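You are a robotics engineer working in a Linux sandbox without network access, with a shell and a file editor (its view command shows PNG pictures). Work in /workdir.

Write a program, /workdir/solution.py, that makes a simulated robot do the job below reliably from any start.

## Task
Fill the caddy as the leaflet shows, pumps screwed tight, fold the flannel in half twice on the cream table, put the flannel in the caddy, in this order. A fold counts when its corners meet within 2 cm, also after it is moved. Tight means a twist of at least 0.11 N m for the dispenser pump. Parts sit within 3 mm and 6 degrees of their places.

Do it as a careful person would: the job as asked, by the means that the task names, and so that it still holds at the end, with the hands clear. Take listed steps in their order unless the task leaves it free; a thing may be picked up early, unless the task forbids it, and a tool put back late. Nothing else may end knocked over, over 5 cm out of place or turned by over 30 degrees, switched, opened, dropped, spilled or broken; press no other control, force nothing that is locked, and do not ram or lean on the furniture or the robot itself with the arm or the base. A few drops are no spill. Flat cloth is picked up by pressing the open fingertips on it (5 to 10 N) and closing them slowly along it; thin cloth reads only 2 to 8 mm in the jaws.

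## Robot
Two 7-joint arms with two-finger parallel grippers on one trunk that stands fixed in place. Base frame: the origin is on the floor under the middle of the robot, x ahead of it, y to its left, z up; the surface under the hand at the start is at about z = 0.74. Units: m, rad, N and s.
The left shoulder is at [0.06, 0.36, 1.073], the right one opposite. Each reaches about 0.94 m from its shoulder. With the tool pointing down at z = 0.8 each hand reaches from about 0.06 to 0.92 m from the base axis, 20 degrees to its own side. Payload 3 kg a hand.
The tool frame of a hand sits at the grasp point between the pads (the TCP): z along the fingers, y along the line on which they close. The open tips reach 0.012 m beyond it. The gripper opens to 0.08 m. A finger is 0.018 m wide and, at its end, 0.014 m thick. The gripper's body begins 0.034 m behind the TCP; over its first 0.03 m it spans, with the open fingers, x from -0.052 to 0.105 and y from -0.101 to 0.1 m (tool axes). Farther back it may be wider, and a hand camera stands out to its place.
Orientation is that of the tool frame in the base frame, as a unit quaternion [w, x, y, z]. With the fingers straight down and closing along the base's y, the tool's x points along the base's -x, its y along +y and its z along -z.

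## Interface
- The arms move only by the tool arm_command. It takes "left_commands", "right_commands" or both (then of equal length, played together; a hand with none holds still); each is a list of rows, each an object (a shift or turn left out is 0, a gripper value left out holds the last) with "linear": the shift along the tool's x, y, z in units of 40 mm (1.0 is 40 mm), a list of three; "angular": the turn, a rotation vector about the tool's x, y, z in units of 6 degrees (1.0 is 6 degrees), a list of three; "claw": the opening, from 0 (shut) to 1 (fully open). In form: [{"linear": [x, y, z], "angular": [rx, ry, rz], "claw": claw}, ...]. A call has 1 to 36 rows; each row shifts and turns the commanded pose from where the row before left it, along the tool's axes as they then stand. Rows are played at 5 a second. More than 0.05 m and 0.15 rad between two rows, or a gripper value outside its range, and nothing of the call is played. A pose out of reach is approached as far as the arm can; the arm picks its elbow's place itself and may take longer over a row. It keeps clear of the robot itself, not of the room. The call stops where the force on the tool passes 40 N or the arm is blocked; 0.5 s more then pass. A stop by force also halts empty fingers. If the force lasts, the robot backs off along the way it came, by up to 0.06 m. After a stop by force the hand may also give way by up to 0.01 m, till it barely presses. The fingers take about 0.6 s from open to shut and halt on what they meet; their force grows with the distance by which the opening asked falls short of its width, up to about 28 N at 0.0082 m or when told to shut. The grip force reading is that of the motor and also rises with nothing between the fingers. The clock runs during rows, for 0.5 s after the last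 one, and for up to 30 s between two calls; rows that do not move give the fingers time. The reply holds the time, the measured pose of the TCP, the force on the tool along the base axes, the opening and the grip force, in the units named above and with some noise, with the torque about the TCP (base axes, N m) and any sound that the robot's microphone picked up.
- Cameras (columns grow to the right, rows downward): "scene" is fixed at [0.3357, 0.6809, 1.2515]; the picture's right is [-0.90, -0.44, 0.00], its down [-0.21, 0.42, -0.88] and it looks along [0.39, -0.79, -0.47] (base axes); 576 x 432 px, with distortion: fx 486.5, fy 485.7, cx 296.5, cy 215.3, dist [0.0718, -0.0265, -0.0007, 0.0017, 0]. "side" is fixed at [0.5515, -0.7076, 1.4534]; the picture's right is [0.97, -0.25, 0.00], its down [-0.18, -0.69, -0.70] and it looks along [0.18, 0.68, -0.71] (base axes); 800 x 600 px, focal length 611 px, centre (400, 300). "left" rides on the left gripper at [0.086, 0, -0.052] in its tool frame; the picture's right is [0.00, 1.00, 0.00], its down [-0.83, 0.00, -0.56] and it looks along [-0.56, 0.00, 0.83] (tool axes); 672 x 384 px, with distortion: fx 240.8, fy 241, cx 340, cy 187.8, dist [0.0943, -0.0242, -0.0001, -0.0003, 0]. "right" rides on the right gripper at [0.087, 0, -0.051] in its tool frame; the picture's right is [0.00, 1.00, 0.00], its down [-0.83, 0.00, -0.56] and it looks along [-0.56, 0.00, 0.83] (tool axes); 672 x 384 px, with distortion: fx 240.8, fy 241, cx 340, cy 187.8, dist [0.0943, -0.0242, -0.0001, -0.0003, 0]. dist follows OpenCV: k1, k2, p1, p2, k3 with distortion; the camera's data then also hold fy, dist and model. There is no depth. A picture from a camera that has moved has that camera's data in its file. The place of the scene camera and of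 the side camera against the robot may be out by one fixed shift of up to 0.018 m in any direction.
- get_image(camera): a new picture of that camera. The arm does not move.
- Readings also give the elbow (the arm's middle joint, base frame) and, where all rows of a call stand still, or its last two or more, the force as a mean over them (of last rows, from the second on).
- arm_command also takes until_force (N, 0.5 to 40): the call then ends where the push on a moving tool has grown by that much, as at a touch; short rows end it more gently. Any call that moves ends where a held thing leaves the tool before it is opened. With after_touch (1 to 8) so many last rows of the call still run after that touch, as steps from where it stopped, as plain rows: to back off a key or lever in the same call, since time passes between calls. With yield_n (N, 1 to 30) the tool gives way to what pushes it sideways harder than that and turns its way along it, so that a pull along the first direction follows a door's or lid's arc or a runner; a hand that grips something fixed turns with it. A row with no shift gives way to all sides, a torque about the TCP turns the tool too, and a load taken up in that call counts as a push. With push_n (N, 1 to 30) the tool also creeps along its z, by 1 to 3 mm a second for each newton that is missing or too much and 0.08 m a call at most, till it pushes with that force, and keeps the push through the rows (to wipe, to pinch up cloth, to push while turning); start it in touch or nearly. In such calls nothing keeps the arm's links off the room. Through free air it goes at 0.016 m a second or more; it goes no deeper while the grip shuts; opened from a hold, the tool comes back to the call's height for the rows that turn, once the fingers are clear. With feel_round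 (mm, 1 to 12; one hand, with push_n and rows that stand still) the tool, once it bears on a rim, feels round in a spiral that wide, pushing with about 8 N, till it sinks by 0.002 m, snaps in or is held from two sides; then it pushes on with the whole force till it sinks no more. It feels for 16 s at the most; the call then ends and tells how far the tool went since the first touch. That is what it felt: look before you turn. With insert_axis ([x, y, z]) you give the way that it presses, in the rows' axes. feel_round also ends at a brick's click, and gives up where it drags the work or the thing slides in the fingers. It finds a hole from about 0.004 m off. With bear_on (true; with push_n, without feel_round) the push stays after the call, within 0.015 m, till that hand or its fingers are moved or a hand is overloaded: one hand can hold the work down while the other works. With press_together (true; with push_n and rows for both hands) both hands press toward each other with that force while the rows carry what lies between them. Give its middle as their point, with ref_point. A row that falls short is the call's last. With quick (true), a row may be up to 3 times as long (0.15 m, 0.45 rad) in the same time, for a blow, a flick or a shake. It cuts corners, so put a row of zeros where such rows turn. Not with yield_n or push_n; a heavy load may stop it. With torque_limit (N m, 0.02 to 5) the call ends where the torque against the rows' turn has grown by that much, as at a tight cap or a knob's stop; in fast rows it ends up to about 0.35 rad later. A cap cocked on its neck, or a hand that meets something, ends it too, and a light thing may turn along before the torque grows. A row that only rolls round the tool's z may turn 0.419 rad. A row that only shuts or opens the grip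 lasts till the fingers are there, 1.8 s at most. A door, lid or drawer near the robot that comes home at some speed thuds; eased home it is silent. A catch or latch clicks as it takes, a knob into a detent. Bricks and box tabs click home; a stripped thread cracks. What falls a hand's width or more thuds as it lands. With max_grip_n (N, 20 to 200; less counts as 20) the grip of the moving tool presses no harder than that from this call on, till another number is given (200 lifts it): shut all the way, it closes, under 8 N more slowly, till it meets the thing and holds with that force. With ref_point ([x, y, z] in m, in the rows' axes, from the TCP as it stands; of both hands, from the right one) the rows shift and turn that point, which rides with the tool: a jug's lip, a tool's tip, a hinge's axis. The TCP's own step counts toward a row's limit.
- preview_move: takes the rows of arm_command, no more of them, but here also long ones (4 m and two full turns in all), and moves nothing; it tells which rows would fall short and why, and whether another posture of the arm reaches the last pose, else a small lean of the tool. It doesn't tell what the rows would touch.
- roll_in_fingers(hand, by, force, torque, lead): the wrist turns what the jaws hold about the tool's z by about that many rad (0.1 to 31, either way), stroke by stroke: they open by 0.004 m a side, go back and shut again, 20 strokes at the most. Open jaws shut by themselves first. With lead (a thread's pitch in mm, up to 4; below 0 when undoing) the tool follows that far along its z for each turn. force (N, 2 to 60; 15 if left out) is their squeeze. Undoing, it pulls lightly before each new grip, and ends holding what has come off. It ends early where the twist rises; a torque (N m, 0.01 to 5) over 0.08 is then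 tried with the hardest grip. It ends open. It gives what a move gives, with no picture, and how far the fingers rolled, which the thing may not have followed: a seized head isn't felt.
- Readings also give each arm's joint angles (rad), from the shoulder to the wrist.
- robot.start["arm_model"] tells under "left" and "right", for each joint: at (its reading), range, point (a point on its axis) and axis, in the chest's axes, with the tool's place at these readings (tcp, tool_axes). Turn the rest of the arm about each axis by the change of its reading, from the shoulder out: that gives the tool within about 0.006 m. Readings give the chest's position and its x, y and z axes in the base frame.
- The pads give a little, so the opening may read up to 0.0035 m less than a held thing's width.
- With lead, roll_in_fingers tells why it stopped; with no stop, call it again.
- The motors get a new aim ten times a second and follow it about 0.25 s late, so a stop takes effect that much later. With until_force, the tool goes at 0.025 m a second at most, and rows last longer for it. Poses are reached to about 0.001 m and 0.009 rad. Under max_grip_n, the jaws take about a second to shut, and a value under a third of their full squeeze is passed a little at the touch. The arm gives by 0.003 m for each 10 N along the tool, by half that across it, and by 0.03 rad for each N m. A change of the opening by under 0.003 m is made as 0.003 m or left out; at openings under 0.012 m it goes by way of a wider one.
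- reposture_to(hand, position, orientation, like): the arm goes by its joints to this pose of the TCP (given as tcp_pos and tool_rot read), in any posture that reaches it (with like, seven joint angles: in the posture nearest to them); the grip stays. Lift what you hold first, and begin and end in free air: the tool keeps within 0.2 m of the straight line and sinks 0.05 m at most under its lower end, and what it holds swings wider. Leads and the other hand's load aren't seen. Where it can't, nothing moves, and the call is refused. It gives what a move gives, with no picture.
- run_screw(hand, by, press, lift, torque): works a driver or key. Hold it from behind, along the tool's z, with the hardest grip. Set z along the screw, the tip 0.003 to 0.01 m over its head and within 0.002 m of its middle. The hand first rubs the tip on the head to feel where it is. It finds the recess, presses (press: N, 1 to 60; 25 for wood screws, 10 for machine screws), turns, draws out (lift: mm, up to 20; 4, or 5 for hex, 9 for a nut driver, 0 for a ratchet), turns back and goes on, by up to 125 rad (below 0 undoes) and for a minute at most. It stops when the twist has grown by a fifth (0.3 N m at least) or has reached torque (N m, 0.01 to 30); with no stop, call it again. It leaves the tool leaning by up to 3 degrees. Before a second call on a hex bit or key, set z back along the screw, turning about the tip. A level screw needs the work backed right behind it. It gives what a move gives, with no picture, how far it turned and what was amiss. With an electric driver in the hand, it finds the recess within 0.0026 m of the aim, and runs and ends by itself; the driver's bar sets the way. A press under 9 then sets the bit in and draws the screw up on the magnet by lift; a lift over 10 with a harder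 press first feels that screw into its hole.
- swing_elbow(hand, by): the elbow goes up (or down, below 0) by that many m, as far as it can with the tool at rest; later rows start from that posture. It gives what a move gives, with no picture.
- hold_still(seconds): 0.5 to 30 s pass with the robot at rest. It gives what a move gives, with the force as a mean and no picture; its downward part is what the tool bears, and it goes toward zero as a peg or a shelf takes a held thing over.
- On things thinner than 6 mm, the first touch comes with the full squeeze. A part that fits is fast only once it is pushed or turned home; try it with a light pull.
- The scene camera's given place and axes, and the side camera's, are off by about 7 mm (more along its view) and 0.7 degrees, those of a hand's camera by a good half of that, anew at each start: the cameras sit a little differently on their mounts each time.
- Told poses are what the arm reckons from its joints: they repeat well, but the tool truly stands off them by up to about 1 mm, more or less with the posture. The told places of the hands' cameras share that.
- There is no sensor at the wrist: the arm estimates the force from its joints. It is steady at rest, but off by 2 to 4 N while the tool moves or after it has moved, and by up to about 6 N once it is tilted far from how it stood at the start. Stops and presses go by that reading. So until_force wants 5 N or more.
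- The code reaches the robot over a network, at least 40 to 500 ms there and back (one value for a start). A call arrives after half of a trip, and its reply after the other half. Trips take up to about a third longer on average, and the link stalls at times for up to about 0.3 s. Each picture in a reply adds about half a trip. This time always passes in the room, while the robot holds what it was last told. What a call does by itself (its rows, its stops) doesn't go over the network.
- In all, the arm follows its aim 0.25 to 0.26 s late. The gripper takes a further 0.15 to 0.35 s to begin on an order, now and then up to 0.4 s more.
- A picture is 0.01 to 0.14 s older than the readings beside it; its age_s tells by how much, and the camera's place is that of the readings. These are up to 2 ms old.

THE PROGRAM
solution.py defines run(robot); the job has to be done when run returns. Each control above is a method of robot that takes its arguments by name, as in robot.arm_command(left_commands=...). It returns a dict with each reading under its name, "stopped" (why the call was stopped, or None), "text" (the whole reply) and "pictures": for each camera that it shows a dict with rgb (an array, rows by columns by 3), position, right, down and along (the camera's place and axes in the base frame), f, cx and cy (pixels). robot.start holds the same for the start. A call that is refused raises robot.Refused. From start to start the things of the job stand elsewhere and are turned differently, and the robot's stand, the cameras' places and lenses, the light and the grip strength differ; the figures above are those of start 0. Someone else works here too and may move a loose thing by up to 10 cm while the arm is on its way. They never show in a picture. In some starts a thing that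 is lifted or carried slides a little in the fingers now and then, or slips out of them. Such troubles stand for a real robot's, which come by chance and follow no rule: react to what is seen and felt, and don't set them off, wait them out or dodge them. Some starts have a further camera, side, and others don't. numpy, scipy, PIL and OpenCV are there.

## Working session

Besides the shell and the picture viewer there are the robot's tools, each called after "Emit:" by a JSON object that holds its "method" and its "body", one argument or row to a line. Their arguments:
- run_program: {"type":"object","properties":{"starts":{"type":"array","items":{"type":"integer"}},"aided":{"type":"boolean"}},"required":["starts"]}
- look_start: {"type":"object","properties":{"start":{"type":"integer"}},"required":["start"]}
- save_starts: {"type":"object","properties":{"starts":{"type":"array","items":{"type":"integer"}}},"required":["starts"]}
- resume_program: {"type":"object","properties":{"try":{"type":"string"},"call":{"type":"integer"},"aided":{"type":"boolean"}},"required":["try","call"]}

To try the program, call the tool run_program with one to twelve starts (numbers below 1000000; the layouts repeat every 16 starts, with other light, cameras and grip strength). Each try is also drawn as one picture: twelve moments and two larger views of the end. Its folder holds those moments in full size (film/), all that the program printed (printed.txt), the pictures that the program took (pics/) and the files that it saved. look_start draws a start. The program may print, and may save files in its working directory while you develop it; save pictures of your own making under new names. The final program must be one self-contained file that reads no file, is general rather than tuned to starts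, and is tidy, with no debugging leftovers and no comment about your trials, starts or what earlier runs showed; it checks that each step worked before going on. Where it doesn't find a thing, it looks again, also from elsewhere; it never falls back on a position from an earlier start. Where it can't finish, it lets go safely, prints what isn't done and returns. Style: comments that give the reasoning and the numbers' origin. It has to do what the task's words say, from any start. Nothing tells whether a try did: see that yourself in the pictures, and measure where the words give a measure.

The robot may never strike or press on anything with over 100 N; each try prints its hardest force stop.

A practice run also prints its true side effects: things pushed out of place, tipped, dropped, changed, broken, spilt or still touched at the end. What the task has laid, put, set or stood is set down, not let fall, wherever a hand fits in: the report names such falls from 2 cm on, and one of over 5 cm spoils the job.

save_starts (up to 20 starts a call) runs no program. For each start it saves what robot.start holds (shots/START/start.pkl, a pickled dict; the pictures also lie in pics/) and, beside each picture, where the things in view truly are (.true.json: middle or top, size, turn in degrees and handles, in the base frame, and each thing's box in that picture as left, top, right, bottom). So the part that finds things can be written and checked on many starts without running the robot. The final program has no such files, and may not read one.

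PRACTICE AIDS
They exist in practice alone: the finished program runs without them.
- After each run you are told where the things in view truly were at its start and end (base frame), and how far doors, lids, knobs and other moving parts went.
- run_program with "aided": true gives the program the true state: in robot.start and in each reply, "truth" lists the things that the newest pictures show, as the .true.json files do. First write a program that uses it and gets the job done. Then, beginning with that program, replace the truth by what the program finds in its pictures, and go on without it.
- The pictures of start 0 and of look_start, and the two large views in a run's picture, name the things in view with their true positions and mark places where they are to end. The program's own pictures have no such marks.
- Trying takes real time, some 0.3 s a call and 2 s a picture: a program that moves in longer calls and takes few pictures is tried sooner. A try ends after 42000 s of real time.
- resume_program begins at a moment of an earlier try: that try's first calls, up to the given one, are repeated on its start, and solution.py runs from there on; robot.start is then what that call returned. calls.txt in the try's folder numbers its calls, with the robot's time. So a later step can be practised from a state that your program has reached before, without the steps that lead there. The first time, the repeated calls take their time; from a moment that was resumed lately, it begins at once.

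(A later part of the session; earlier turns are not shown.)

```bash
cd /workdir; cat dev/e10.py
```

```text
BATCH=10
STARTS=[0,4,5,16,20,21,32,36,37,48,52,53]
YC=0.135
def look(h,tag): S.tag=tag; return h.look()
def park(h): return Pose([0.5,-0.3,1.03],tool(30)) if h.name=='right' else Pose([0.5,0.36,1.03],tool(0))
def overview(A,tag,y=YC,height=LAYER):
    L,R=A.hands
    A.move({L:[L.pose.raised_to(max(L.pose.p[2],0.87)),Pose([0.66,y,1.02],tool(0))],R:[R.pose.raised_to(max(R.pose.p[2],0.9)),park(R)]},opening=WIDE,settle=1)
    o=Outline(look(L,tag),height); S.cloth(tag); return o
def calibrate(A):
    L,R=A.hands
    A.move({L:[park(L)],R:[viewpoint(np.array([0.75,-0.28,0.74]),0,15,0.38)]},settle=1); shots=[look(R,'s0')]
    c,q=spot_caddy(shots[0],np.zeros(shots[0].size,bool))
    for y in (70,0,-70): R.move(viewpoint(at(c.xy,0.755),y,30,0.28),settle=1); shots.append(R.look())
    c,q=align(CADDY,c,shots,mount=R.mount,reaches=(12,8,5,3,2.5,2.5)); log('cal',c.p,c.yaw,q,R.mount)
    R.move(Pose([0.45,-0.5,1.05],tool(0))); shots=[]
    for r in (45,0,-45): L.move(viewpoint(at(c.xy,0.755),-50,50,0.44,r),settle=1); shots.append(L.look())
    _,q=align(CADDY,c,shots,ways=(),mount=L.mount,reaches=(9,6,4,2.5,2.5)); log('cal',q,L.mount)
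    pickle.dump({'left':L.mount,'right':R.mount},open('mounts.pkl','wb')); return c
def jaw(xy,z,inward,side,lean=0): return Pose(at(xy,z),tool(inward-90*side,lean,inward))
def edge_pinch(A,spots,op,anchor,layers,delta,gap=0.009,tag=None,cap=20):
    sink=0.002+0.001*layers; end=0.0045*layers; n=math.ceil((op-end)/0.006)
    def stance(p,a,side,w):
        lean=min(math.asin(delta/(w+0.014)),math.radians(cap)); s,c=math.sin(lean),math.cos(lean)
        along=op-gap-(1-anchor)*(op-w)/2-c*w/2-TIP*s
        return jaw(p+towards(a)*along,TABLE+s*(w/2+0.014)+TIP*c-sink,a,side,math.degrees(lean))
    ws=np.linspace(op,end,n+1); paths={h:[stance(*spot,w) for w in ws] for h,spot in spots.items()}
    A.move({h:[p[0].shifted([0,0,0.05]),p[0].shifted([0,0,0.012])] for h,p in paths.items()},opening=op,settle=1)
    A.move({h:[p[0]] for h,p in paths.items()},speed=0.04,settle=1,pressing=True); f=[(float(h.force[2]),round(1000*float(h.pose.p[2]-paths[h][0].p[2]-sink),1)) for h in spots]
    if tag:
        for h in spots: look(h,tag+'d'+h.name[0])
    paths={h:[p[0].shifted([0,0,0.0002])]+p[1:] for h,p in paths.items()}
    ok=A.play(paths,list(ws[1:])+[0.0],pressing=True)
    if not ok: A.grip(list(spots),0)
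    else: A.play({h:[h.aim]*2 for h in spots},[None]*2,pressing=True)
    f2=[float(h.force[2]) for h in spots]; w=[h.width for h in spots]
    if tag:
        for h in spots: look(h,tag+'s'+h.name[0])
    A.move({h:[h.aim.shifted([0,0,0.025])] for h in spots},speed=0.08)
    log('pinch',layers,op,anchor,delta,'F',f,f2,'w',w,[h.width for h in spots])
    return all(h.width>0.0015*layers for h in spots)
def release(A,inward,op,anchor=1,n=4):
    A.play({h:[h.aim.shifted(at(-towards(a)*anchor*op/2*k/n,0.0003*k)) for k in list(range(1,n+1))+[n,n]] for h,a in inward.items()},[0.006+op*k/n for k in range(1,n+1)]+[None]*2)
def bring(A,o):
    L=A.left; k,ang,inw=min(o.tips(),key=lambda t:t[1]+400*o.points[t[0]][0]); tip=o.points[k]; g=tip+towards(inw)*0.023; yaw=heading(o.middle-tip)+T['byaw']; log('tip',tip,ang,inw,yaw)
    d=Pose(at(g,0.7535),tool(yaw))
    L.move(d.raised_to(0.83),d.raised_to(0.768),opening=0.04,settle=1)
    L.move(d,speed=0.04,settle=1,pressing=True)
    if not A.play({L:[d.shifted([0,0,0.0003*(i%2)]) for i in range(8)]},[0.04*(1-i/6) for i in range(1,7)]+[None]*2,pressing=True): L.grip(0)
    log('bring w',L.width)
    L.move(*[Pose([x,y,0.765],tool(a)) for x,y,a in((tip[0]-0.022,tip[1]-0.005,-30),(0.645,0.33,30),(0.645,YC+0.09,80),(0.66,YC-0.11,100))],speed=0.15)
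    L.grip(0.06)
def hem(o):
    best=None
    for (i,ai,_),(j,aj,_) in itertools.permutations(o.tips(),2):
        l,r=o.points[i],o.points[j]; a=wrap(heading(l-r)-90)
        if 0.225<dist(l,r)<0.295 and abs(a)<40 and (o.middle-l)@towards(a)>0:
            s=o.bow(i,j)+abs(dist(l,r)-SIDE)*0.3
            if best is None or s<best[0]: best=(s,l,r)
    log('hem',best); return best
def take(A,l,r,tag,clean):
    L,R=A.hands
    for attempt in range(3):
        a=heading(l-r)-90; v=unit(l-r); ins=0.022
        A.move({L:[jaw(l-v*ins+towards(a)*0.02,0.84,a,1)],R:[jaw(r+v*ins+towards(a)*0.02,0.84,a,-1)]},opening=0.05,settle=1)
        (l,fl),(r,fr)=[Outline(look(h,tag+'h'+h.name[0])).corner(a+s*135) for h,s in((L,1),(R,-1))]; c=S.cloth(tag); log('corners',l,r,fl,fr)
        a=heading(l-r)-90; v=unit(l-r); ins=float(np.clip((dist(l,r)-0.222)/2,0.008,T['inset']))
        if edge_pinch(A,{L:(l-v*ins,a,1),R:(r+v*ins,a,-1)},T['op'],T['anchor'],1,T['delta'],tag=tag+str(attempt) if clean else None):
            look(L,tag+'pl'); look(R,tag+'pr'); return dist(l,r)/2-ins,ins
        A.move({h:[h.pose.raised_to(0.772)] for h in A.hands},speed=0.1); release(A,{h:a for h in A.hands},0.04); A.move({h:[h.pose.raised_to(0.84)] for h in A.hands})
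    raise Trouble('no pinch')
def pair(A,x,z,half,lean=0,y=YC,a=0):
    out={}
    for h,s in((A.left,1),(A.right,-1)):
        p=at(np.array([x,y])+towards(a+90)*s*half,z); q=Pose(p,tool(a-90*s,lean,a))
        out[h]=q if h.stretch(q)<0.695 else h.leaning(p,a-90*s,least=lean)
    return out
def go2(A,*stages,**kw): return A.move({h:[s[h] for s in stages] for h in A.hands},**kw)
def spread(A,l,r,tag):
    half,ins=take(A,l,r,tag,False); half=max(half+0.003,0.111)
    go2(A,{h:h.pose.raised_to(0.88) for h in A.hands},pair(A,0.62,1.04,half),speed=0.15)
    if True: go2(A,pair(A,0.52,1.04,half),pair(A,0.52,0.97,half),speed=0.15,settle=2); S.cloth('hang'); go2(A,pair(A,0.62,0.93,half),pair(A,0.80,0.80,half,25),pair(A,0.84,0.785,half,30),speed=0.13)
    else: go2(A,pair(A,0.57,1.035,half),speed=0.1,settle=3); S.cloth('hang'); go2(A,pair(A,0.60,0.99,half),pair(A,0.80,0.80,half,25),pair(A,0.84,0.785,half,30),speed=0.13)
    S.cloth('laid'); A.grip(A.hands,0.05)
def fl_(shot,a,b,default):
    try: return folded_length(shot,a,b)
    except Exception as e: log('folded_length failed',e); return default
def fold1(A,l,r):
    L,R=A.hands; half,ins=take(A,l,r,'b',True); half+=T['taut']; x0=0.615
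    go2(A,{h:h.pose.raised_to(0.86) for h in A.hands},pair(A,0.64,1.04,half),pair(A,0.52,1.04,half),pair(A,0.52,0.97,half),speed=0.15,settle=2); S.cloth('hang2')
    go2(A,pair(A,0.62,0.93,half),pair(A,T['xl'],0.84,half,20),pair(A,x0+0.10,0.80,half),speed=0.12,settle=1)
    z=T['z1']; off=0.0405; m=[(np.array([x0,YC+0.138]),0),(np.array([x0,YC-0.138]),0)]
    for tag,zz,more in(('half',z+0.003,0.018),('near',z,0.0),('placed',None,None)):
        m=[fl_(look(h,tag+h.name[0]),0,-90*s,m0) for h,s,m0 in((L,1,m[0]),(R,-1,m[1]))]; S.cloth(tag); log('meas',m,'tcp',L.pose.p,R.pose.p)
        if zz is None: break
        (l,_),(r,_)=m; a=heading(l-r)-90; c=(l+r)/2+towards(a)*(off+more)-towards(a+90)*T['shift']
        go2(A,pair(A,c[0],zz,half,0,c[1],a),speed=0.07,settle=1)
    release(A,{h:a for h in A.hands},0.045); S.cloth('opened')
def fold2(A,o):
    L=A.left; d=T['d2']; l,r=o.points[o.farthest(135)],o.points[o.farthest(-135)]; a=heading(r-l); u=towards(a+90); v=-towards(a)
    for attempt in range(3):
        L.move(jaw(l+u*d-v*0.02,0.85,a,-1),opening=0.05,settle=1); o=Outline(look(L,'chl'),0.012); l=o.points[o.farthest(a+180+45)]
        near=o.points[np.abs((o.points-l)@u-d)<0.012]; p=l+u*d+v*((near-l)@v).max(); log('end',l,p)
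        ok=edge_pinch(A,{L:(p,a,-1)},T['op2'],T['anchor2'],2,T['delta2'],tag='c%d'%attempt); look(L,'cpl'); S.cloth('lift2')
        if ok: break
        L.grip(0.05)
    else: raise Trouble('no pinch 2')
    z=T['z2']; e=r+u*d+v*T['off2']; mid=(l+r)/2+u*d
    L.move(jaw(mid+v*0.045,0.835,a,-1),jaw(mid-v*0.005,0.84,a,-1),jaw(e+v*0.022,z+0.012,a,-1),speed=0.1,settle=1)
    c,n=fl_(look(L,'arc2'),a+180,a+90,(r,0)); S.cloth('arc2'); log('meas',c,n,L.pose.p)
    L.move(jaw(c+u*d+v*T['off2'],z,a,-1),speed=0.06,settle=1)
    c,n=fl_(look(L,'placed2'),a+180,a+90,(c,0)); S.cloth('placed2'); log('meas',c,n,L.pose.p)
    release(A,{L:a+180},0.055,0.7); S.cloth('opened2'); look(L,'opened2')
    L.move(L.pose.shifted(at(-v*0.02,0.05)),speed=0.08)
def carry(A,o,cad):
    L,R=A.hands; (c,_,yaw)=cv2.minAreaRect(o.points.astype(np.float32)*1000); c=np.array(c)/1000; yaw=wrap(yaw,90); mode=T['mode']; op=T['op3']; gap=0.011
    a={'right':yaw+90,'near':yaw}[mode]; side={'right':1,'near':-1}[mode]; y0=a-90*side
    u=towards(a); w=towards(y0); corner=o.points[o.farthest(yaw-135)]
    A.move({L:[park(L)],R:[jaw(corner+w*T['d3']+u*0.03,0.85,a,side)]},opening=WIDE,settle=1); o2=Outline(look(R,'dhr'),0.022)
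    corner=corner if T['far'] else o2.points[o2.farthest(yaw-135)]
    near=o2.points[o2.seen&(np.abs((o2.points-corner)@w-T['d3'])<0.02)]; p=corner+w*T['d3']+u*((near-corner)@u).min(); log('edge',corner,p)
    edge_pinch(A,{R:(p,a,side)},op,1,4,T['delta3'],gap=gap,tag='d',cap=T['cap']); 
    look(R,'dpr'); S.cloth('lift3'); y1=cad.yaw+180; aim=y1+90*side; e=towards(aim); turn=y1-y0
    g=p+u*(op-gap-0.007); rel=yawed(turn)[:2,:2]@(g-c)
    tray=cad.points([TRAY_X,0,0])[:2]+e*0.004; end=tray+rel; far=end+e*T['reach']; log('lay',turn,end)
    R.move(R.leaning(at(g+u*0.03,0.83),y0),R.leaning(at(g+u*0.05,0.95),y0),speed=0.1); S.cloth('hang3'); look(R,'hang3'); log('w',R.width)
    R.move(R.leaning(at(far,0.95),y1),R.leaning(at(far,0.90),y1),speed=0.15,settle=3); S.cloth('carried'); log('w',R.width)
    z=T['z3']; fin=R.leaning(at(end,z),y1)
    R.move(R.leaning(at(far-e*0.005,0.862),y1),R.leaning(at(end+e*0.012,0.805),y1),fin.raised_to(0.795),fin,speed=0.07,settle=1,pressing=True); S.cloth('laid3'); look(R,'laid3'); log('w',R.width,R.force,R.pose.p)
    w0=R.width; n=8; W=T['open3']; c0=R.aim.R[:,1]*np.sign(R.aim.R[:2,1]@e); inner=R.aim.p+c0*w0/2+R.aim.R[:,2]*TIP; path=[]
    for k in list(range(0,n+1))+[n]:
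        wk=w0+(W-w0)*k/n; Rk=tipped(T['tilt3']*k/n,aim+180)@R.aim.R; ck=Rk[:,1]*np.sign(Rk[:2,1]@e); path.append(Pose(inner-ck*wk/2-Rk[:,2]*TIP+[0,0,0.0002*(k==0)],Rk))
    A.play({R:path},[w0+(W-w0)*k/n for k in range(1,n+1)]+[None]*2,pressing=True); S.cloth('opened3'); look(R,'opened3'); log('F',R.force)
    R.move(R.aim.shifted([0,0,0.06]),speed=0.08); R.move(Pose(at(tray-[0.04,0],0.95),tool(0)),opening=WIDE,settle=1); look(R,'end'); return S.cloth('end')
def gaps(c): return np.round(sorted(np.linalg.norm((c[i]-c[j])[:2])*1000 for i in range(4) for j in range(i))).astype(int).tolist()
def run(robot):
    global S,T
    S=Spy(robot); A=Arms(S); t0=time.time(); k=STARTS.index(start_number())
    T=dict(byaw=6,op=0.05,anchor=[0.5,1][k%2],delta=0.0035,inset=0.025,taut=[0.003,0.0015][k//6],z1=0.775,shift=0.010,xl=0.812,
           d2=[0.045,0.06][(k//2)%2],op2=0.058,anchor2=1,delta2=0.0065,z2=0.785,off2=0.044,
           mode='near' if k%3 else 'right',op3=[0.078,0.07][k//6],d3=[0.05,0.03,0.05][k%3],delta3=0.012,cap=[9,13][(k//3)%2],z3=[0.774,0.79][k%2],tilt3=[14,0][k%2],open3=0.07,reach=0.09,far=0)
    log(k,T)
    try:
        cad=calibrate(A)
        bring(A,overview(A,'heap',0.27,0.015)); o=overview(A,'brought')
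        for n in range(3):
            _,l,r=hem(o); spread(A,l,r,f'a{n}'); o=overview(A,f'spread{n}')
            (l,fl),(r,fr)=o.corner(135),o.corner(-135); log('near',l,r,fl,fr,dist(l,r),o.area)
            if max(fl,fr)<0.005 and dist(l,r)>0.265: break
        print(n,end=' ')
        fold1(A,l,r); o=overview(A,'fold1',YC,0.012); print(gaps(S.cloth())[:2],end=' ')
        fold2(A,o); o=overview(A,'fold2',0.07,0.026); print(gaps(S.cloth())[-1],end=' ')
        if gaps(S.cloth())[-1]>60: raise Trouble('bad fold')
        c=carry(A,o,cad); print(gaps(c)[-1],end=' ')
    except Exception as e:
        log(traceback.format_exc()); print('EXC',str(e)[:80])
    print(round(time.time()-t0),S.last['time'])
```

```bash
cd /workdir; cat src/00_head.py src/10_geometry.py src/20_things.py src/30_pictures.py
```

```text
"""Fill the basin caddy as its leaflet shows, fold the flannel twice and lay it in the tray."""
import itertools
import math

import cv2
import numpy as np
from scipy.optimize import least_squares
from scipy.spatial.transform import Rotation


class Trouble(Exception):
    """A step can't be completed."""


# ---------------------------------------------------------------------------------------------
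# Geometry. Lengths are in m; headings, yaws and leans are in degrees.
# ---------------------------------------------------------------------------------------------
TABLE = 0.74
UP = np.array([0.0, 0.0, 1.0])


def unit(v):
    return np.asarray(v, float) / np.linalg.norm(v)


def heading(v):
    return math.degrees(math.atan2(v[1], v[0]))


def towards(angle):
    return np.array([math.cos(math.radians(angle)), math.sin(math.radians(angle))])


def wrap(angle, period=360.0):
    return (angle + period / 2) % period - period / 2


def at(xy, z):
    return np.array([xy[0], xy[1], z])


def dist(a, b):
    return float(np.linalg.norm(np.subtract(a, b)))


def rotation(vector):
    return Rotation.from_rotvec(vector).as_matrix()


def rotvec(matrix):
    return Rotation.from_matrix(matrix).as_rotvec()


def yawed(angle):
    (c, s) = towards(angle)
    return np.array([[c, -s, 0.0], [s, c, 0.0], [0.0, 0.0, 1.0]])


def tipped(lean, toward):
    """The turn that swings a thing's lower end by `lean` toward the heading `toward`."""
    return rotation(at(towards(toward - 90), 0.0) * math.radians(lean))


def tool(yaw=0.0, lean=0.0, toward=None):
    """Fingers down, the hand's camera looking along `yaw`; then the fingers lean `toward`."""
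    return tipped(lean, yaw if toward is None else toward) @ yawed(yaw) @ np.diag([-1.0, 1.0, -1.0])


def box_corners(low, high):
    return np.array(list(itertools.product(*zip(low, high))), float)


class Pose:
    """A place and an orientation."""

    def __init__(self, p, R):
        self.p, self.R = np.array(p, float), np.array(R, float)

    @classmethod
    def standing(cls, x, y, yaw, z=TABLE):
        return cls([x, y, z], yawed(yaw))

    def __matmul__(self, other):
        return Pose(self.points(other.p), self.R @ other.R)

    def points(self, local):
        return np.asarray(local, float) @ self.R.T + self.p

    def local(self, points):
        return (np.asarray(points, float) - self.p) @ self.R

    def inverse(self):
        return Pose(-self.p @ self.R, self.R.T)

    def shifted(self, by):
        return Pose(self.p + by, self.R)

    def raised_to(self, z):
        return Pose(at(self.p, z), self.R)

    def nudged(self, step):
        """Shifted by step[:3] and turned by step[3:] (rad), both along its own axes."""
        return self @ Pose(step[:3], rotation(step[3:]))

    def between(self, other, share):
        return Pose(self.p + (other.p - self.p) * share,
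                    self.R @ rotation(rotvec(self.R.T @ other.R) * share))

    def angle_to(self, other):
        return math.degrees(np.linalg.norm(rotvec(self.R.T @ other.R)))

    @property
    def xy(self):
        return self.p[:2]

    @property
    def yaw(self):
        return heading(self.R[:, 0])


# ---------------------------------------------------------------------------------------------
# The things, as measured. Each has its origin in the middle of its underside, z up.
# ---------------------------------------------------------------------------------------------
RED, GREEN, GREY, ANY_CHANGE = np.eye(3)[0], np.eye(3)[1], np.ones(3) / 3, np.zeros(3)
# Wood has 0.55 as much blue as red in light and in shade, so this mix is zero all over it.
NOT_WOOD = np.array([-0.55, 0.0, 1.0])


def rectangle(length, width, x=0.0, y=0.0):
    return np.array([[1, -1], [1, 1], [-1, 1], [-1, -1]]) * [length / 2, width / 2] + [x, y]


def circle(diameter):
    return np.array([towards(a) for a in range(0, 360, 18)]) * diameter / 2 * 1.008


class Prism:
    """An upright convex piece. In the colour channel `dark_in` it is darker than what is round it."""

    def __init__(self, polygon, bottom, top, dark_in=None, rounding=0.0):
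        self.dark_in, self.rounding = dark_in, rounding
        self.corners = np.array([at(p, z) for z in (bottom, top) for p in polygon])
        count = len(polygon)
        sides = [at(unit([d[1], -d[0]]), 0.0) for d in np.roll(polygon, -1, axis=0) - polygon]
        self.edges = []
        for k, side in enumerate(sides):
            after = (k + 1) % count
            inward = -rounding * (side + sides[k - 1]), -rounding * (side + sides[after])
            low = [at(polygon[i], bottom + rounding) + d for i, d in zip((k, after), inward)]
            high = [at(polygon[i], top - rounding) + d for i, d in zip((k, after), inward)]
            self.edges += [(*low, side, -UP), (*high, side, UP), (low[0], high[0], side, sides[k - 1])]

    def contour(self, eye):
        """Its edges that stand against the background as seen from `eye`: (from, to, outward, channel)."""
        found = []
        for a, b, one, other in self.edges if self.dark_in is not None else ():
            sight = eye - (a + b) / 2
            if (one @ sight > 0) != (other @ sight > 0):
                out = unit(np.cross(b - a, sight))
                out *= np.sign(out @ (one + other))
                found.append((a + out * self.rounding, b + out * self.rounding, out, self.dark_in))
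        return found


class Body:
    """A thing made of prisms, the first being the main one, and of openings in that one's top."""

    def __init__(self, name, colour, prisms, openings=(), symmetry=360.0):
        self.name, self.colour, self.prisms = name, colour, prisms
        self.openings, self.symmetry = openings, symmetry
        self.corners = np.vstack([prism.corners for prism in prisms])
        self.size = np.ptp(prisms[0].corners, axis=0)
        self.middle = prisms[0].corners.mean(0)

    def rims(self):
        """The edges of the openings: going outward from the top face, it gets darker."""
        for polygon in self.openings:
            for a, b in zip(polygon, np.roll(polygon, -1, axis=0)):
                yield (at(a, self.size[2]), at(b, self.size[2]),
                       at(unit([a[1] - b[1], b[0] - a[0]]), 0.0), -GREY)


POCKET_X, POCKET_Y = -0.0966, 0.0677
TRAY_X, TRAY_SIZE = 0.031, (0.186, 0.184)
FLOOR, RIM = 0.006, 0.030
CADDY = Body('caddy', 'wood', [Prism(rectangle(0.26, 0.196), 0.0, RIM, NOT_WOOD)], symmetry=360.0, openings=[
    rectangle(*TRAY_SIZE, TRAY_X), rectangle(0.0485, 0.0262, POCKET_X),
    rectangle(0.0485, 0.0485, POCKET_X, POCKET_Y), rectangle(0.0485, 0.0485, POCKET_X, -POCKET_Y)])
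SOAP = Body('soap', 'purple', [Prism(rectangle(0.046, 0.024), 0.0, 0.062, GREEN, 0.004)], symmetry=180.0)
NECK_TOP = 0.098
BOTTLE_SHAPE = [Prism(rectangle(0.046, 0.046), 0.0, 0.084, RED, 0.002), Prism(circle(0.024), 0.084, NECK_TOP)]
LOTION = Body('hand lotion', 'blue', BOTTLE_SHAPE, symmetry=90.0)
WASH = Body('hand wash', 'green', BOTTLE_SHAPE, symmetry=90.0)
HOLDER = Body('pump holder', 'wood', [Prism(rectangle(0.11, 0.06), 0.0, 0.075, NOT_WOOD)], symmetry=180.0)
HOLDER_HOLES = (-0.03, 0.03)
# A pump's origin is the underside of its collar; the spout points along -y. Its prisms are the
# chrome collar, the head, the spout, the stem and the dip tube.
PUMP = Body('pump', 'black', [
    Prism(circle(0.032), 0.0, 0.019, ANY_CHANGE), Prism(circle(0.020), 0.031, 0.043, GREY, 0.0005),
    Prism(rectangle(0.0065, 0.03, 0.0, -0.015), 0.033, 0.0405, GREY, 0.002),
    Prism(circle(0.008), 0.019, 0.031, GREY), Prism(circle(0.006), -0.062, 0.0, ANY_CHANGE)])


# ---------------------------------------------------------------------------------------------
# Pictures
# ---------------------------------------------------------------------------------------------
# Colours are judged against the cream table in the same picture, which takes out exposure and
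# colour cast: (log red/green, log blue/green) gives a hue (from, to) and a least strength.
HUES = {'wood': (-85, -25, 0.18), 'pink': (-12, 70, 0.11), 'purple': (36, 88, 0.16),
        'blue': (94, 150, 0.15), 'green': (165, 245, 0.09)}
# Where things may be: the table top inside its wooden rim (x from, x to, y from, y to).
TOP = (0.578, 1.25, -0.648, 0.608)


def blobs(mask, least):
    """The connected parts of a mask with at least so many pixels, largest first."""
    _, labels, stats, _ = cv2.connectedComponentsWithStats(mask.astype(np.uint8), connectivity=4)
    order = 1 + np.argsort(-stats[1:, cv2.CC_STAT_AREA])
    return [labels == k for k in order if stats[k, cv2.CC_STAT_AREA] >= least]


def grown(mask, pixels):
    size = 2 * abs(pixels) + 1
    disc = cv2.getStructuringElement(cv2.MORPH_ELLIPSE, (size, size))
    return (cv2.dilate if pixels > 0 else cv2.erode)(mask.astype(np.uint8), disc) > 0


def sample(image, uv):
    uv = np.clip(uv, -10.0, 2000.0).astype(np.float32)
    flat = uv.reshape(-1, 1, 2) if uv.ndim == 2 else uv
    values = cv2.remap(image, flat[..., 0], flat[..., 1], cv2.INTER_LINEAR)
    return values.reshape(uv.shape[:-1] + image.shape[2:])


class Shot:
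    """A hand camera's picture. `mount` is that camera's offset from its told place (see nudged)."""

    def __init__(self, picture, hand, opening, mount, cream=None):
        self.rgb = np.asarray(picture['rgb'])[..., :3].astype(np.float32)
        self.size = self.rgb.shape[:2]
        axes = np.array([picture['right'], picture['down'], picture['along']], float).T
        self.told = Pose(picture['position'], Rotation.from_matrix(axes).as_matrix())
        self.focal = np.array([picture['f'], picture.get('fy', picture['f'])], float)
        self.centre = np.array([picture['cx'], picture['cy']], float)
        self.dist = np.array(picture.get('dist', np.zeros(5)), float)
        self.hand, self.opening = hand, opening
        self.remount(mount)
        self.fingers = self.finger_mask()
        self.judge_colours(cream)

    def remount(self, mount):
        self.camera = self.told.nudged(np.asarray(mount, float))

    def project(self, points, camera=None):
        c = (camera or self.camera).local(points)
        # Points far outside the view are kept outside: the lens's polynomial would fold them back.
        depth = np.maximum(c[..., 2], 0.4 * np.hypot(c[..., 0], c[..., 1]) + 1e-6)
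        x, y = c[..., 0] / depth, c[..., 1] / depth
        k1, k2, p1, p2, k3 = self.dist
        r2 = np.minimum(x * x + y * y, 3.0)
        g = 1 + r2 * (k1 + r2 * (k2 + r2 * k3))
        return np.stack([x * g + 2 * p1 * x * y + p2 * (r2 + 2 * x * x),
                         y * g + p1 * (r2 + 2 * y * y) + 2 * p2 * x * y], -1) * self.focal + self.centre

    def on_level(self, uv, z):
        """Where the sight lines through these pixels meet the height z."""
        matrix = np.array([[self.focal[0], 0, self.centre[0]], [0, self.focal[1], self.centre[1]], [0, 0, 1]])
        flat = cv2.undistortPoints(np.asarray(uv, float).reshape(-1, 1, 2), matrix, self.dist)[:, 0]
        rays = np.c_[flat, np.ones(len(flat))] @ self.camera.R.T
        along = (z - self.camera.p[2]) / np.minimum(rays[:, 2], -1e-3)
        return (self.camera.p + rays * along[:, None]).reshape(np.shape(uv)[:-1] + (3,))

    def inside(self, uv, margin=2):
        return ((uv >= margin) & (uv < np.array(self.size[::-1]) - 1 - margin)).all(-1)

    def outline(self, points):
        """The mask of the convex body with these corners."""
        points = np.asarray(points, float)
        if len(points) <= 8:
            # Midpoints too, since the lens bends long edges.
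            points = ((points[:, None] + points[None]) / 2).reshape(-1, 3)
        mask = np.zeros(self.size, np.uint8)
        hull = cv2.convexHull(np.round(self.project(points) * 16).astype(np.int32))
        cv2.fillConvexPoly(mask, hull, 1, shift=4)
        return mask > 0

    def finger_mask(self):
        """Pads and the links behind them, which splay outward."""
        mask = np.zeros(self.size, bool)
        for side in (-1, 1):
            y = self.opening / 2
            pad = box_corners([-0.009, y + 0.001, -0.012], [0.009, y + 0.015, 0.012])
            link = np.vstack([box_corners([-0.009, y + 0.005, -0.012], [0.009, y + 0.016, 0.008]),
                              box_corners([-0.012, y + 0.006, -0.045], [0.014, y + 0.03, -0.03])])
            for part in (pad, link):
                mask |= self.outline(self.hand.points(part * [1, side, 1]))
        return grown(mask, 3)

    def judge_colours(self, earlier):
        xs, ys = np.meshgrid(np.arange(0.59, 1.0, 0.006), np.arange(TOP[2], TOP[3], 0.006))
        uv = self.project(np.stack([xs, ys, 0 * xs + TABLE], -1).reshape(-1, 3))
        uv = uv[self.inside(uv)].astype(int)
        uv = uv[~self.fingers[uv[:, 1], uv[:, 0]]]
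        seen = self.rgb[uv[:, 1], uv[:, 0]] if len(uv) > 50 else self.rgb.reshape(-1, 3)
        if earlier is not None:
            # A camera keeps its colour cast, so an earlier picture tells which tints can be table.
            like = np.ptp(np.log((seen + 4) / (earlier + 4)), axis=1) < 0.11
            seen = seen[like] if like.sum() > 30 else seen
        # In this mix the table is lighter than bottles, wood and even the sheen of the flannel.
        mix = seen @ [-0.5, 1.0, 0.0]
        low, high = np.percentile(mix, [75, 97])
        self.cream = cream = np.median(seen[(mix >= low) & (mix <= high)], axis=0)
        self.tone = self.rgb / cream
        logs = np.log((cv2.GaussianBlur(self.rgb, (0, 0), 0.8) + 4) / (cream + 4))
        red, blue = logs[..., 0] - logs[..., 1], logs[..., 2] - logs[..., 1]
        self.light, self.strength = logs[..., 1], np.hypot(red, blue)
        self.hue = np.degrees(np.arctan2(blue, red))

    def mask(self, colour):
        if colour == 'black':
            found = (self.light < -1.25) & (self.strength < 0.28)
        elif colour == 'cream':
            found = (self.light > -0.3) & (self.strength < 0.08)
        else:
            start, end, least = HUES[colour]
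            found = ((self.hue - start) % 360 < end - start) & (self.strength > least)
        return found & ~self.fingers

    def table_mask(self, margin=0.0):
        """The pixels that look at the table top, or at most `margin` past its edge."""
        rows, columns = np.mgrid[0:self.size[0]:4, 0:self.size[1]:4]
        ground = self.on_level(np.stack([columns + 1.5, rows + 1.5], -1), TABLE)
        within = ((ground[..., :2] + margin > TOP[::2]) & (ground[..., :2] - margin < TOP[1::2])).all(-1)
        return cv2.resize(within.astype(np.uint8), self.size[::-1], interpolation=cv2.INTER_NEAREST) > 0

    def from_above(self, image, low, high, z, cell):
        """The picture redrawn as a map of the level z: rows run along x, columns along y."""
        xs, ys = np.meshgrid(np.arange(low[0], high[0], cell), np.arange(low[1], high[1], cell), indexing='ij')
        return sample(image.astype(np.float32), self.project(np.stack([xs, ys, 0 * xs + z], -1)))
```

```bash
cd /workdir; cat src/40_fitting.py src/45_outline.py src/50_motion.py
```

```text
# ---------------------------------------------------------------------------------------------
# Fitting the things' shapes to pictures
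# ---------------------------------------------------------------------------------------------
ON_TABLE = (0, 1, 5)      # the ways a thing can move on the table: along x and y, about z
IN_JAWS = (0, 1, 2, 4)    # between the pads: a shift, and a turn about the line of closing
ANY_WAY = tuple(range(6))


def body_mask(shot, body, pose):
    return np.any([shot.outline(pose.points(prism.corners)) for prism in body.prisms], axis=0)


def edge_points(shot, body, pose, hidden):
    """Points along the body's visible edges, about 5 px apart: place, picture normal, channel."""
    eye = pose.local(shot.camera.p)
    outlines = [grown(shot.outline(pose.points(prism.corners)), 1) for prism in body.prisms]
    groups = [(prism.contour(eye), [m for m in outlines if m is not own])
              for prism, own in zip(body.prisms, outlines)] + [(body.rims(), [])]
    places, normals, channels = [np.zeros((0, 3))], [np.zeros((0, 2))], [np.zeros((0, 3))]
    for edges, covers in groups:
        covered = np.any(covers + [hidden], axis=0)
        for a, b, out, channel in edges:
            ends = shot.project(pose.points([a, b]))
            count = int(np.clip(dist(*ends) / 5, 1, 25))
            local = a + (b - a) * ((np.arange(count)[:, None] + 1.0) / (count + 1))
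            uv = shot.project(pose.points(local))
            along = shot.project(pose.points(local + unit(b - a) * 1e-4)) - uv
            normal = along[:, ::-1] * [1, -1] / (np.linalg.norm(along, axis=1, keepdims=True) + 1e-12)
            normal *= np.sign(((shot.project(pose.points(local + out * 1e-4)) - uv) * normal).sum(1))[:, None]
            keep = shot.inside(uv, 4)
            keep[keep] = ~covered[uv[keep, 1].astype(int), uv[keep, 0].astype(int)]
            places.append(local[keep])
            normals.append(normal[keep])
            channels.append(np.tile(channel, (keep.sum(), 1)))
    return np.vstack(places), np.vstack(normals), np.vstack(channels)


def edge_offsets(shot, uv, normals, channels, reach):
    """How far along its normal each point's channel rises most steeply (px), and whether it does."""
    steps = np.arange(-reach - 1.5, reach + 1.6, 0.5)
    line = uv[:, None] + normals[:, None] * steps[None, :, None]
    beside = normals[:, None, ::-1] * [1, -1]
    values = sum(sample(shot.tone, line + beside * k) for k in (-2, -1, 0, 1, 2)) / 5
    slopes, steps = (values[:, 4:] - values[:, :-4]) / 2, steps[2:-2]
    slope = np.where(channels.any(1)[:, None], (slopes * channels[:, None]).sum(-1), np.abs(slopes).mean(-1))
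    # Of two like edges the nearer is the likelier.
    best = 1 + np.argmax((slope * np.exp(-0.5 * (steps / reach) ** 2))[:, 1:-1], axis=1)
    before, peak, after = (slope[np.arange(len(uv)), best + k] for k in (-1, 0, 1))
    bend = np.minimum(before - 2 * peak + after, -1e-6)
    return steps[best] + 0.5 * np.clip((before - after) / (2 * bend), -1, 1), peak > 0.015


def align(body, pose, shots, hidden=None, frame=None, ways=ON_TABLE, mount=None, reaches=(9, 5, 3, 2.5)):
    """Move the body, in the given ways of `frame`, till its edges lie on those in the pictures.

    With `mount` (an array, changed in place) the camera's offset is found along with it.
    Returns the pose and the share of its visible edge points that lie within 1.3 px of an edge.
    """
    hidden = hidden or [np.zeros(shot.size, bool) for shot in shots]
    share = 0.0
    for reach in reaches:
        pivot = frame or Pose(pose.points(body.middle), np.eye(3))
        marks, expected = [], 0
        for shot, mask in zip(shots, hidden):
            local, normals, channels = edge_points(shot, body, pose, mask | shot.fingers)
            if len(local):
                uv = shot.project(pose.points(local))
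                offsets, sure = edge_offsets(shot, uv, normals, channels, reach)
                marks.append((shot, local[sure], normals[sure], (uv + normals * offsets[:, None])[sure]))
                expected += len(local)
        if sum(len(mark[1]) for mark in marks) < 10:
            return pose, 0.0

        def moved(x):
            step = np.zeros(6)
            step[list(ways)] = x[:len(ways)]
            return pivot.nudged(step) @ pivot.inverse() @ pose

        def misses(x):
            placed = moved(x)
            found = [((shot.project(placed.points(local), None if mount is None else shot.told.nudged(x[-6:]))
                       - target) * normals).sum(1) for shot, local, normals, target in marks]
            # Weak springs keep what the pictures leave open where it is: 1 px for 20 mm or 0.2 rad,
            # and for the mount's stated error of about 5 mm and 0.01 rad.
            springs = [x[:len(ways)] / np.where(np.array(ways) < 3, 0.02, 0.2)]
            if mount is not None:
                springs.append(x[-6:] / np.repeat([0.005, 0.01], 3))
            return np.concatenate(found + springs)

        start = np.zeros(len(ways)) if mount is None else np.r_[np.zeros(len(ways)), mount]
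        result = least_squares(misses, start, loss='cauchy', f_scale=reach / 4, x_scale=1e-3, max_nfev=30)
        pose = moved(result.x)
        if mount is not None:
            mount[:] = result.x[-6:]
            for shot in shots:
                shot.remount(mount)
        share = float((np.abs(result.fun[:-len(start)]) < 1.3).sum() / expected)
    return pose, share


def spot_caddy(shot, hidden):
    """The caddy is the one wooden rectangle of its size; its pockets tell the ends apart."""
    cell, low, high = 0.004, (TOP[0] - 0.05, TOP[2] - 0.05), (1.12, 0.35)
    wood = shot.from_above(shot.mask('wood') * 1.0 - shot.mask('cream'), low, high, TABLE + RIM, cell)
    grid = np.stack(np.meshgrid(*[np.arange(-48, 49) * cell] * 2, indexing='ij'), -1)
    best = (-np.inf,)
    for yaw in range(-180, 0, 3):
        beyond = (np.abs(grid @ yawed(yaw)[:2, :2]) - CADDY.size[:2] / 2).max(-1)
        score = cv2.filter2D(wood, -1, (beyond < 0) - 1.5 * ((beyond > 0) & (beyond < 0.02)),
                             borderType=cv2.BORDER_CONSTANT)
        best = max(best, (float(score.max()), yaw, *np.unravel_index(score.argmax(), score.shape)))
    x, y = np.add(low, np.multiply(best[2:], cell))
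    return max((align(CADDY, Pose.standing(x, y, best[1] + turn), [shot], [hidden]) for turn in (0, 180)),
               key=lambda fit: fit[1])


def resting(body, attitude, xy, level):
    """The body in that attitude, its middle over xy and its lowest corner on the level."""
    lowest = (body.corners @ attitude.T)[:, 2].min()
    return Pose(at(xy - (attitude @ body.middle)[:2], level - lowest), attitude)


def hull_of(points):
    return cv2.convexHull(np.asarray(points, np.float32))


def overlap(one, other):
    """The area that two convex outlines share, as a share of what they cover together."""
    common = cv2.intersectConvexConvex(one, other)[0]
    return common / max(cv2.contourArea(one) + cv2.contourArea(other) - common, 1.0)


def centre_of(outline):
    moments = cv2.moments(outline)
    return np.array([moments['m10'], moments['m01']]) / max(moments['m00'], 1e-6)


def guesses(shot, body, blob, attitudes, level):
    """For each attitude, the pose whose outline covers a blob of the body's colour best."""
    seen = hull_of(np.argwhere(blob)[:, ::-1])
    found = []
    for attitude in attitudes:
        height = resting(body, attitude, np.zeros(2), level).points(body.middle)[2]
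        aim = shot.on_level(centre_of(seen), height)[:2]
        options = []
        for yaw in np.arange(0.0, body.symmetry if attitude[2, 2] > 0.9 else 360.0, 10.0):
            pose = resting(body, yawed(yaw) @ attitude, aim, level)
            drawn = centre_of(hull_of(shot.project(pose.points(body.corners))))
            pose = pose.shifted(at(aim - shot.on_level(drawn, height)[:2], 0.0))
            options.append((overlap(seen, hull_of(shot.project(pose.points(body.corners)))), pose))
        found.append(max(options, key=lambda option: option[0]))
    return [pose for cover, pose in found if cover > 0.35]


def agreement(body, pose, shots, hidden):
    """How much of the body's outline shows its colour, less what shows bare table: -1 to 1."""
    right = total = 0
    for shot, mask in zip(shots, hidden):
        within = grown(shot.outline(pose.points(body.prisms[0].corners)), -1) & ~mask & ~shot.fingers
        right += int((within & shot.mask(body.colour)).sum()) - int((within & shot.mask('cream')).sum())
        total += int(within.sum())
    return right / max(total, 50)


# ---------------------------------------------------------------------------------------------
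# The flannel's outline
# ---------------------------------------------------------------------------------------------
SIDE, LAYER = 0.277, 0.006      # the flannel's side and thickness, as measured
PITCH = 0.002                   # the spacing of an outline's points


class Outline:
    """The flannel's border on the table: points running anticlockwise, and which were really seen."""

    def __init__(self, shot, height=LAYER):
        found = blobs(grown(grown(shot.mask('pink'), 1), -1) & shot.table_mask(0.08), 400)
        if not found:
            raise Trouble('the flannel is not in view')
        uv = max(cv2.findContours(found[0].astype(np.uint8), cv2.RETR_EXTERNAL, cv2.CHAIN_APPROX_NONE)[0], key=len)[:, 0]
        seen = shot.inside(uv) & ~grown(shot.fingers, 3)[uv[:, 1], uv[:, 0]]
        uv = sum(np.roll(uv, k, axis=0) for k in range(-2, 3)) / 5
        low, high = (shot.on_level(uv, z)[:, :2] for z in (TABLE, TABLE + height))
        if cv2.contourArea(low.astype(np.float32), oriented=True) < 0:
            low, high, seen = low[::-1], high[::-1], seen[::-1]
        # Of a side that faces the camera the foot is seen against the table, else the upper edge.
        along = np.roll(low, -4, axis=0) - np.roll(low, 4, axis=0)
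        facing = (along[:, ::-1] * [1, -1] * (shot.camera.xy - low)).sum(1) > 0
        points = np.where(facing[:, None], low, high)
        way = np.r_[0, np.cumsum(np.linalg.norm(np.diff(points, axis=0), axis=1))]
        picks = np.searchsorted(way, np.arange(0, way[-1], PITCH))
        self.points, self.seen = points[picks], seen[picks]
        moments = cv2.moments(self.points.astype(np.float32) * 1000)
        self.area = moments['m00'] / 1e6
        self.middle = np.array([moments['m10'], moments['m01']]) / max(moments['m00'], 1e-6) / 1000

    def stretch(self, start, first, last):
        """The points from `first` to `last` m along the border from the point with index `start`."""
        return self.points[(start + np.arange(round(first / PITCH), round(last / PITCH) + 1)) % len(self.points)]

    def farthest(self, angle):
        """The index of the point that lies farthest toward this heading."""
        return int(np.argmax(np.where(self.seen, self.points @ towards(angle), -np.inf)))

    def tips(self):
        """The border's points (index, angle, heading inward) where it bends by 55 degrees or more."""
        arms = [np.roll(self.points, k, axis=0) - self.points for k in (-15, 15)]
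        ahead, behind = (np.degrees(np.arctan2(arm[:, 1], arm[:, 0])) for arm in arms)
        angles = np.where(self.seen, (behind - ahead) % 360, 360.0)
        sharpest = angles == np.min([np.roll(angles, k) for k in range(-15, 16)], axis=0)
        found = np.flatnonzero(sharpest & (angles > 35) & (angles < 125))
        return [(k, angles[k], ahead[k] + angles[k] / 2) for k in found]

    def corner(self, angle, reach=0.05):
        """The corner toward this heading, where the lines of its two hems cross, and how far the
        border is from being such a square corner (m)."""
        start = self.farthest(angle)
        lines, fault = [], 0.0
        for run in (self.stretch(start, -reach, -0.008), self.stretch(start, 0.008, reach)):
            normal = np.linalg.svd(run - run.mean(0))[2][1]
            lines.append((normal, normal @ run.mean(0)))
            fault = max(fault, np.abs((run - run.mean(0)) @ normal).max())
        skew = abs(lines[0][0] @ lines[1][0])
        if skew > 0.6:
            return self.points[start], reach
        crossing = np.linalg.solve(*map(np.array, zip(*lines)))
        fault = max(fault, dist(crossing, self.points[start]) - 0.002, skew * reach / 2)
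        return (crossing if fault < 0.006 else self.points[start]), fault

    def bow(self, first, last):
        """How far the border between two of its points strays from the straight line."""
        run = self.stretch(first, 0.0, (last - first) % len(self.points) * PITCH)
        return float(np.abs((run - run[0]) @ towards(heading(run[-1] - run[0]) + 90)).max())

    def spans(self, angle):
        """The least and the greatest place of the border along a heading."""
        along = self.points[self.seen] @ towards(angle)
        return along.min(), along.max()


def folded_length(shot, toward_crease, inward):
    """From a hand that holds a flap: the lower corner on its side, and how far the crease is from it.

    The lower hem's foot is seen on the table. The fold's cross-section stands in the upright plane
    through that line, so sight lines are cut with the plane, whatever height the crease has.
    """
    outline = Outline(shot, 0.0)
    u, v = towards(toward_crease), towards(inward)
    points = outline.points[outline.seen]
    corner = points[np.argmin(points @ (u + 3 * v))]
    along, across = (points - corner) @ u, (points - corner) @ v
    foot = (along > 0.02) & (along < 0.1) & (np.abs(across) < 0.025)
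    if foot.sum() < 20:
        raise Trouble('the lower hem is not in view')
    slope, offset = np.polyfit(along[foot], across[foot], 1)
    u, v = unit(u + slope * v), unit(v - slope * u)
    eye = shot.camera.xy
    share = ((corner - eye) @ v + offset) / np.maximum((points - eye) @ v, 1e-3)
    cut = eye + (points - eye) * share[:, None]
    rise = (shot.camera.p[2] - TABLE) * (1 - share)
    near, far = (cut @ u)[np.abs(rise) < 0.008].min(), (cut @ u)[np.abs(rise - 0.015) < 0.02].max()
    return u * near + v * (corner @ v + offset), far - near
# ---------------------------------------------------------------------------------------------
# Moving the arms
# ---------------------------------------------------------------------------------------------
WIDE = 0.08                          # the gripper's full opening
TIP = 0.012                          # how far the fingertips reach beyond the TCP
ROW_SHIFT, ROW_TURN = 0.048, 8.0     # just under a row's limits of 0.05 m and 0.15 rad
EYE, EYE_AXIS = np.array([0.086, 0.0, -0.052]), unit([-0.56, 0.0, 0.83])
EYE_TILT = 34.0                      # the angle between the camera's axis and the fingers


def viewpoint(target, yaw, tilt, distance, roll=0.0):
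    """The hand's pose that has its camera look at the target along `yaw`, `tilt` off the vertical."""
    R = tool(yaw, tilt - EYE_TILT)
    sight = R @ EYE_AXIS
    R = rotation(sight * math.radians(roll)) @ R
    return Pose(target - distance * sight - R @ EYE, R)


class Hand:
    """One arm with its gripper and camera, as last read."""

    def __init__(self, arms, name):
        self.arms, self.name = arms, name
        start = arms.robot.start
        self.shoulder = np.add(start['chest position'], start['arm_model'][name]['point'][1])
        self.mount, self.cream = np.zeros(6), None
        self.read(start)

    def read(self, reply):
        w, x, y, z = reply[self.name + '_tool_rot']
        self.pose = Pose(reply[self.name + '_tcp_pos'], Rotation.from_quat([x, y, z, w]).as_matrix())
        self.aim = self.pose
        self.width = reply[self.name + '_grip_width']
        self.force = np.array(reply[self.name + '_contact_force'])

    def outward(self, p):
        return heading(np.subtract(p[:2], self.shoulder[:2]))

    def stretch(self, pose):
        """From shoulder to wrist. By arm_model the wrist is 0.207 behind the TCP and 0.088 aside."""
        z = pose.R[:, 2]
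        arm = pose.p - 0.207 * z - self.shoulder
        return math.hypot(arm @ z, np.linalg.norm(arm - (arm @ z) * z) - 0.088)

    def twist(self, pose):
        """The hand's yaw against the arm, which is what the last joint has to give."""
        z = pose.R[:, 2]
        upright = rotation(np.cross(z, -UP) / np.sinc(math.acos(np.clip(-z[2], -1, 1)) / math.pi)) @ pose.R
        return wrap(heading(-upright[:, 0]) - self.outward(pose.p))

    def reaches(self, pose):
        # The elbow's stop leaves 0.70 m to the wrist. The last joint gives 119 degrees toward the
        # arm's own side and 209 the other way.
        inward = self.twist(pose) * -np.sign(self.shoulder[1])
        return self.stretch(pose) < 0.697 and -108 < inward < 150

    def leaning(self, p, yaw, toward=None, least=0.0):
        """The pose at p with the least lean that is within the arm's reach."""
        toward = self.outward(p) if toward is None else toward
        for lean in np.arange(least, 60.0, 2.0):
            pose = Pose(p, tool(yaw, lean, toward))
            if self.stretch(pose) < 0.695:
                break
        return pose

    def move(self, *poses, **options):
        return self.arms.move({self: poses}, **options)

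    def grip(self, opening):
        self.arms.grip([self], opening)

    def look(self):
        picture = self.arms.robot.get_image(camera=self.name)['pictures'][self.name]
        shot = Shot(picture, self.pose, self.width, self.mount, self.cream)
        self.cream = shot.cream if self.cream is None else self.cream
        return shot


class Arms:
    """Turns poses into rows of arm_command and keeps the readings."""

    def __init__(self, robot):
        self.robot, self.stopped = robot, None
        self.left, self.right = self.hands = Hand(self, 'left'), Hand(self, 'right')

    def call(self, control, **arguments):
        reply = getattr(self.robot, control)(**arguments)
        self.stopped = reply.get('stopped')
        for hand in self.hands:
            hand.read(reply)
        return reply

    def play(self, paths, openings, pressing=False, **options):
        """Play one pose and one opening (or None) a row for each hand. Tells whether they arrived.

        Rows count from the commanded pose. In free air that is the measured one; a hand that
        is `pressing` stands off it by what the arm gives, so its aim is remembered.
        """
        for first in range(0, len(openings), 36):
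            commands = {}
            for hand, path in paths.items():
                rows, before = [], hand.aim
                for pose, opening in zip(path[first:first + 36], openings[first:first + 36]):
                    row = {'linear': (before.local(pose.p) / 0.04).tolist(),
                           'angular': (rotvec(before.R.T @ pose.R) / math.radians(6)).tolist()}
                    rows.append(row if opening is None else {**row, 'claw': float(np.clip(opening / WIDE, 0, 1))})
                    before = pose
                commands[hand.name + '_commands'] = rows
            ends = {hand: path[:first + 36][-1] for hand, path in paths.items()}
            self.call('arm_command', **commands, **options)
            if self.stopped or any(dist(hand.pose.p, end.p) > 0.009 or hand.pose.angle_to(end) > 5
                                   for hand, end in ends.items()):
                return False
            for hand, end in ends.items():
                hand.aim = end if pressing else hand.pose
        return True

    def move(self, routes, speed=0.24, opening=None, settle=0, **options):
        """Go straight from pose to pose, all hands in step."""
        paths = {hand: [hand.aim] for hand in routes}
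        for stage in zip(*routes.values()):
            legs = [(hand, path[-1], pose) for (hand, path), pose in zip(paths.items(), stage)]
            count = math.ceil(max(max(dist(a.p, b.p) / min(speed / 5, ROW_SHIFT), a.angle_to(b) / ROW_TURN, 1e-6)
                                  for _, a, b in legs))
            for hand, a, b in legs:
                paths[hand] += [a.between(b, k / count) for k in range(1, count + 1)]
        paths = {hand: path[1:] + path[-1:] * settle for hand, path in paths.items()}
        return self.play(paths, [opening] * len(next(iter(paths.values()))), **options)

    def grip(self, hands, opening):
        aims = [hand.aim for hand in hands]
        self.play({hand: [hand.aim] for hand in hands}, [opening])
        if not self.stopped:
            for hand, aim in zip(hands, aims):
                hand.aim = aim
```

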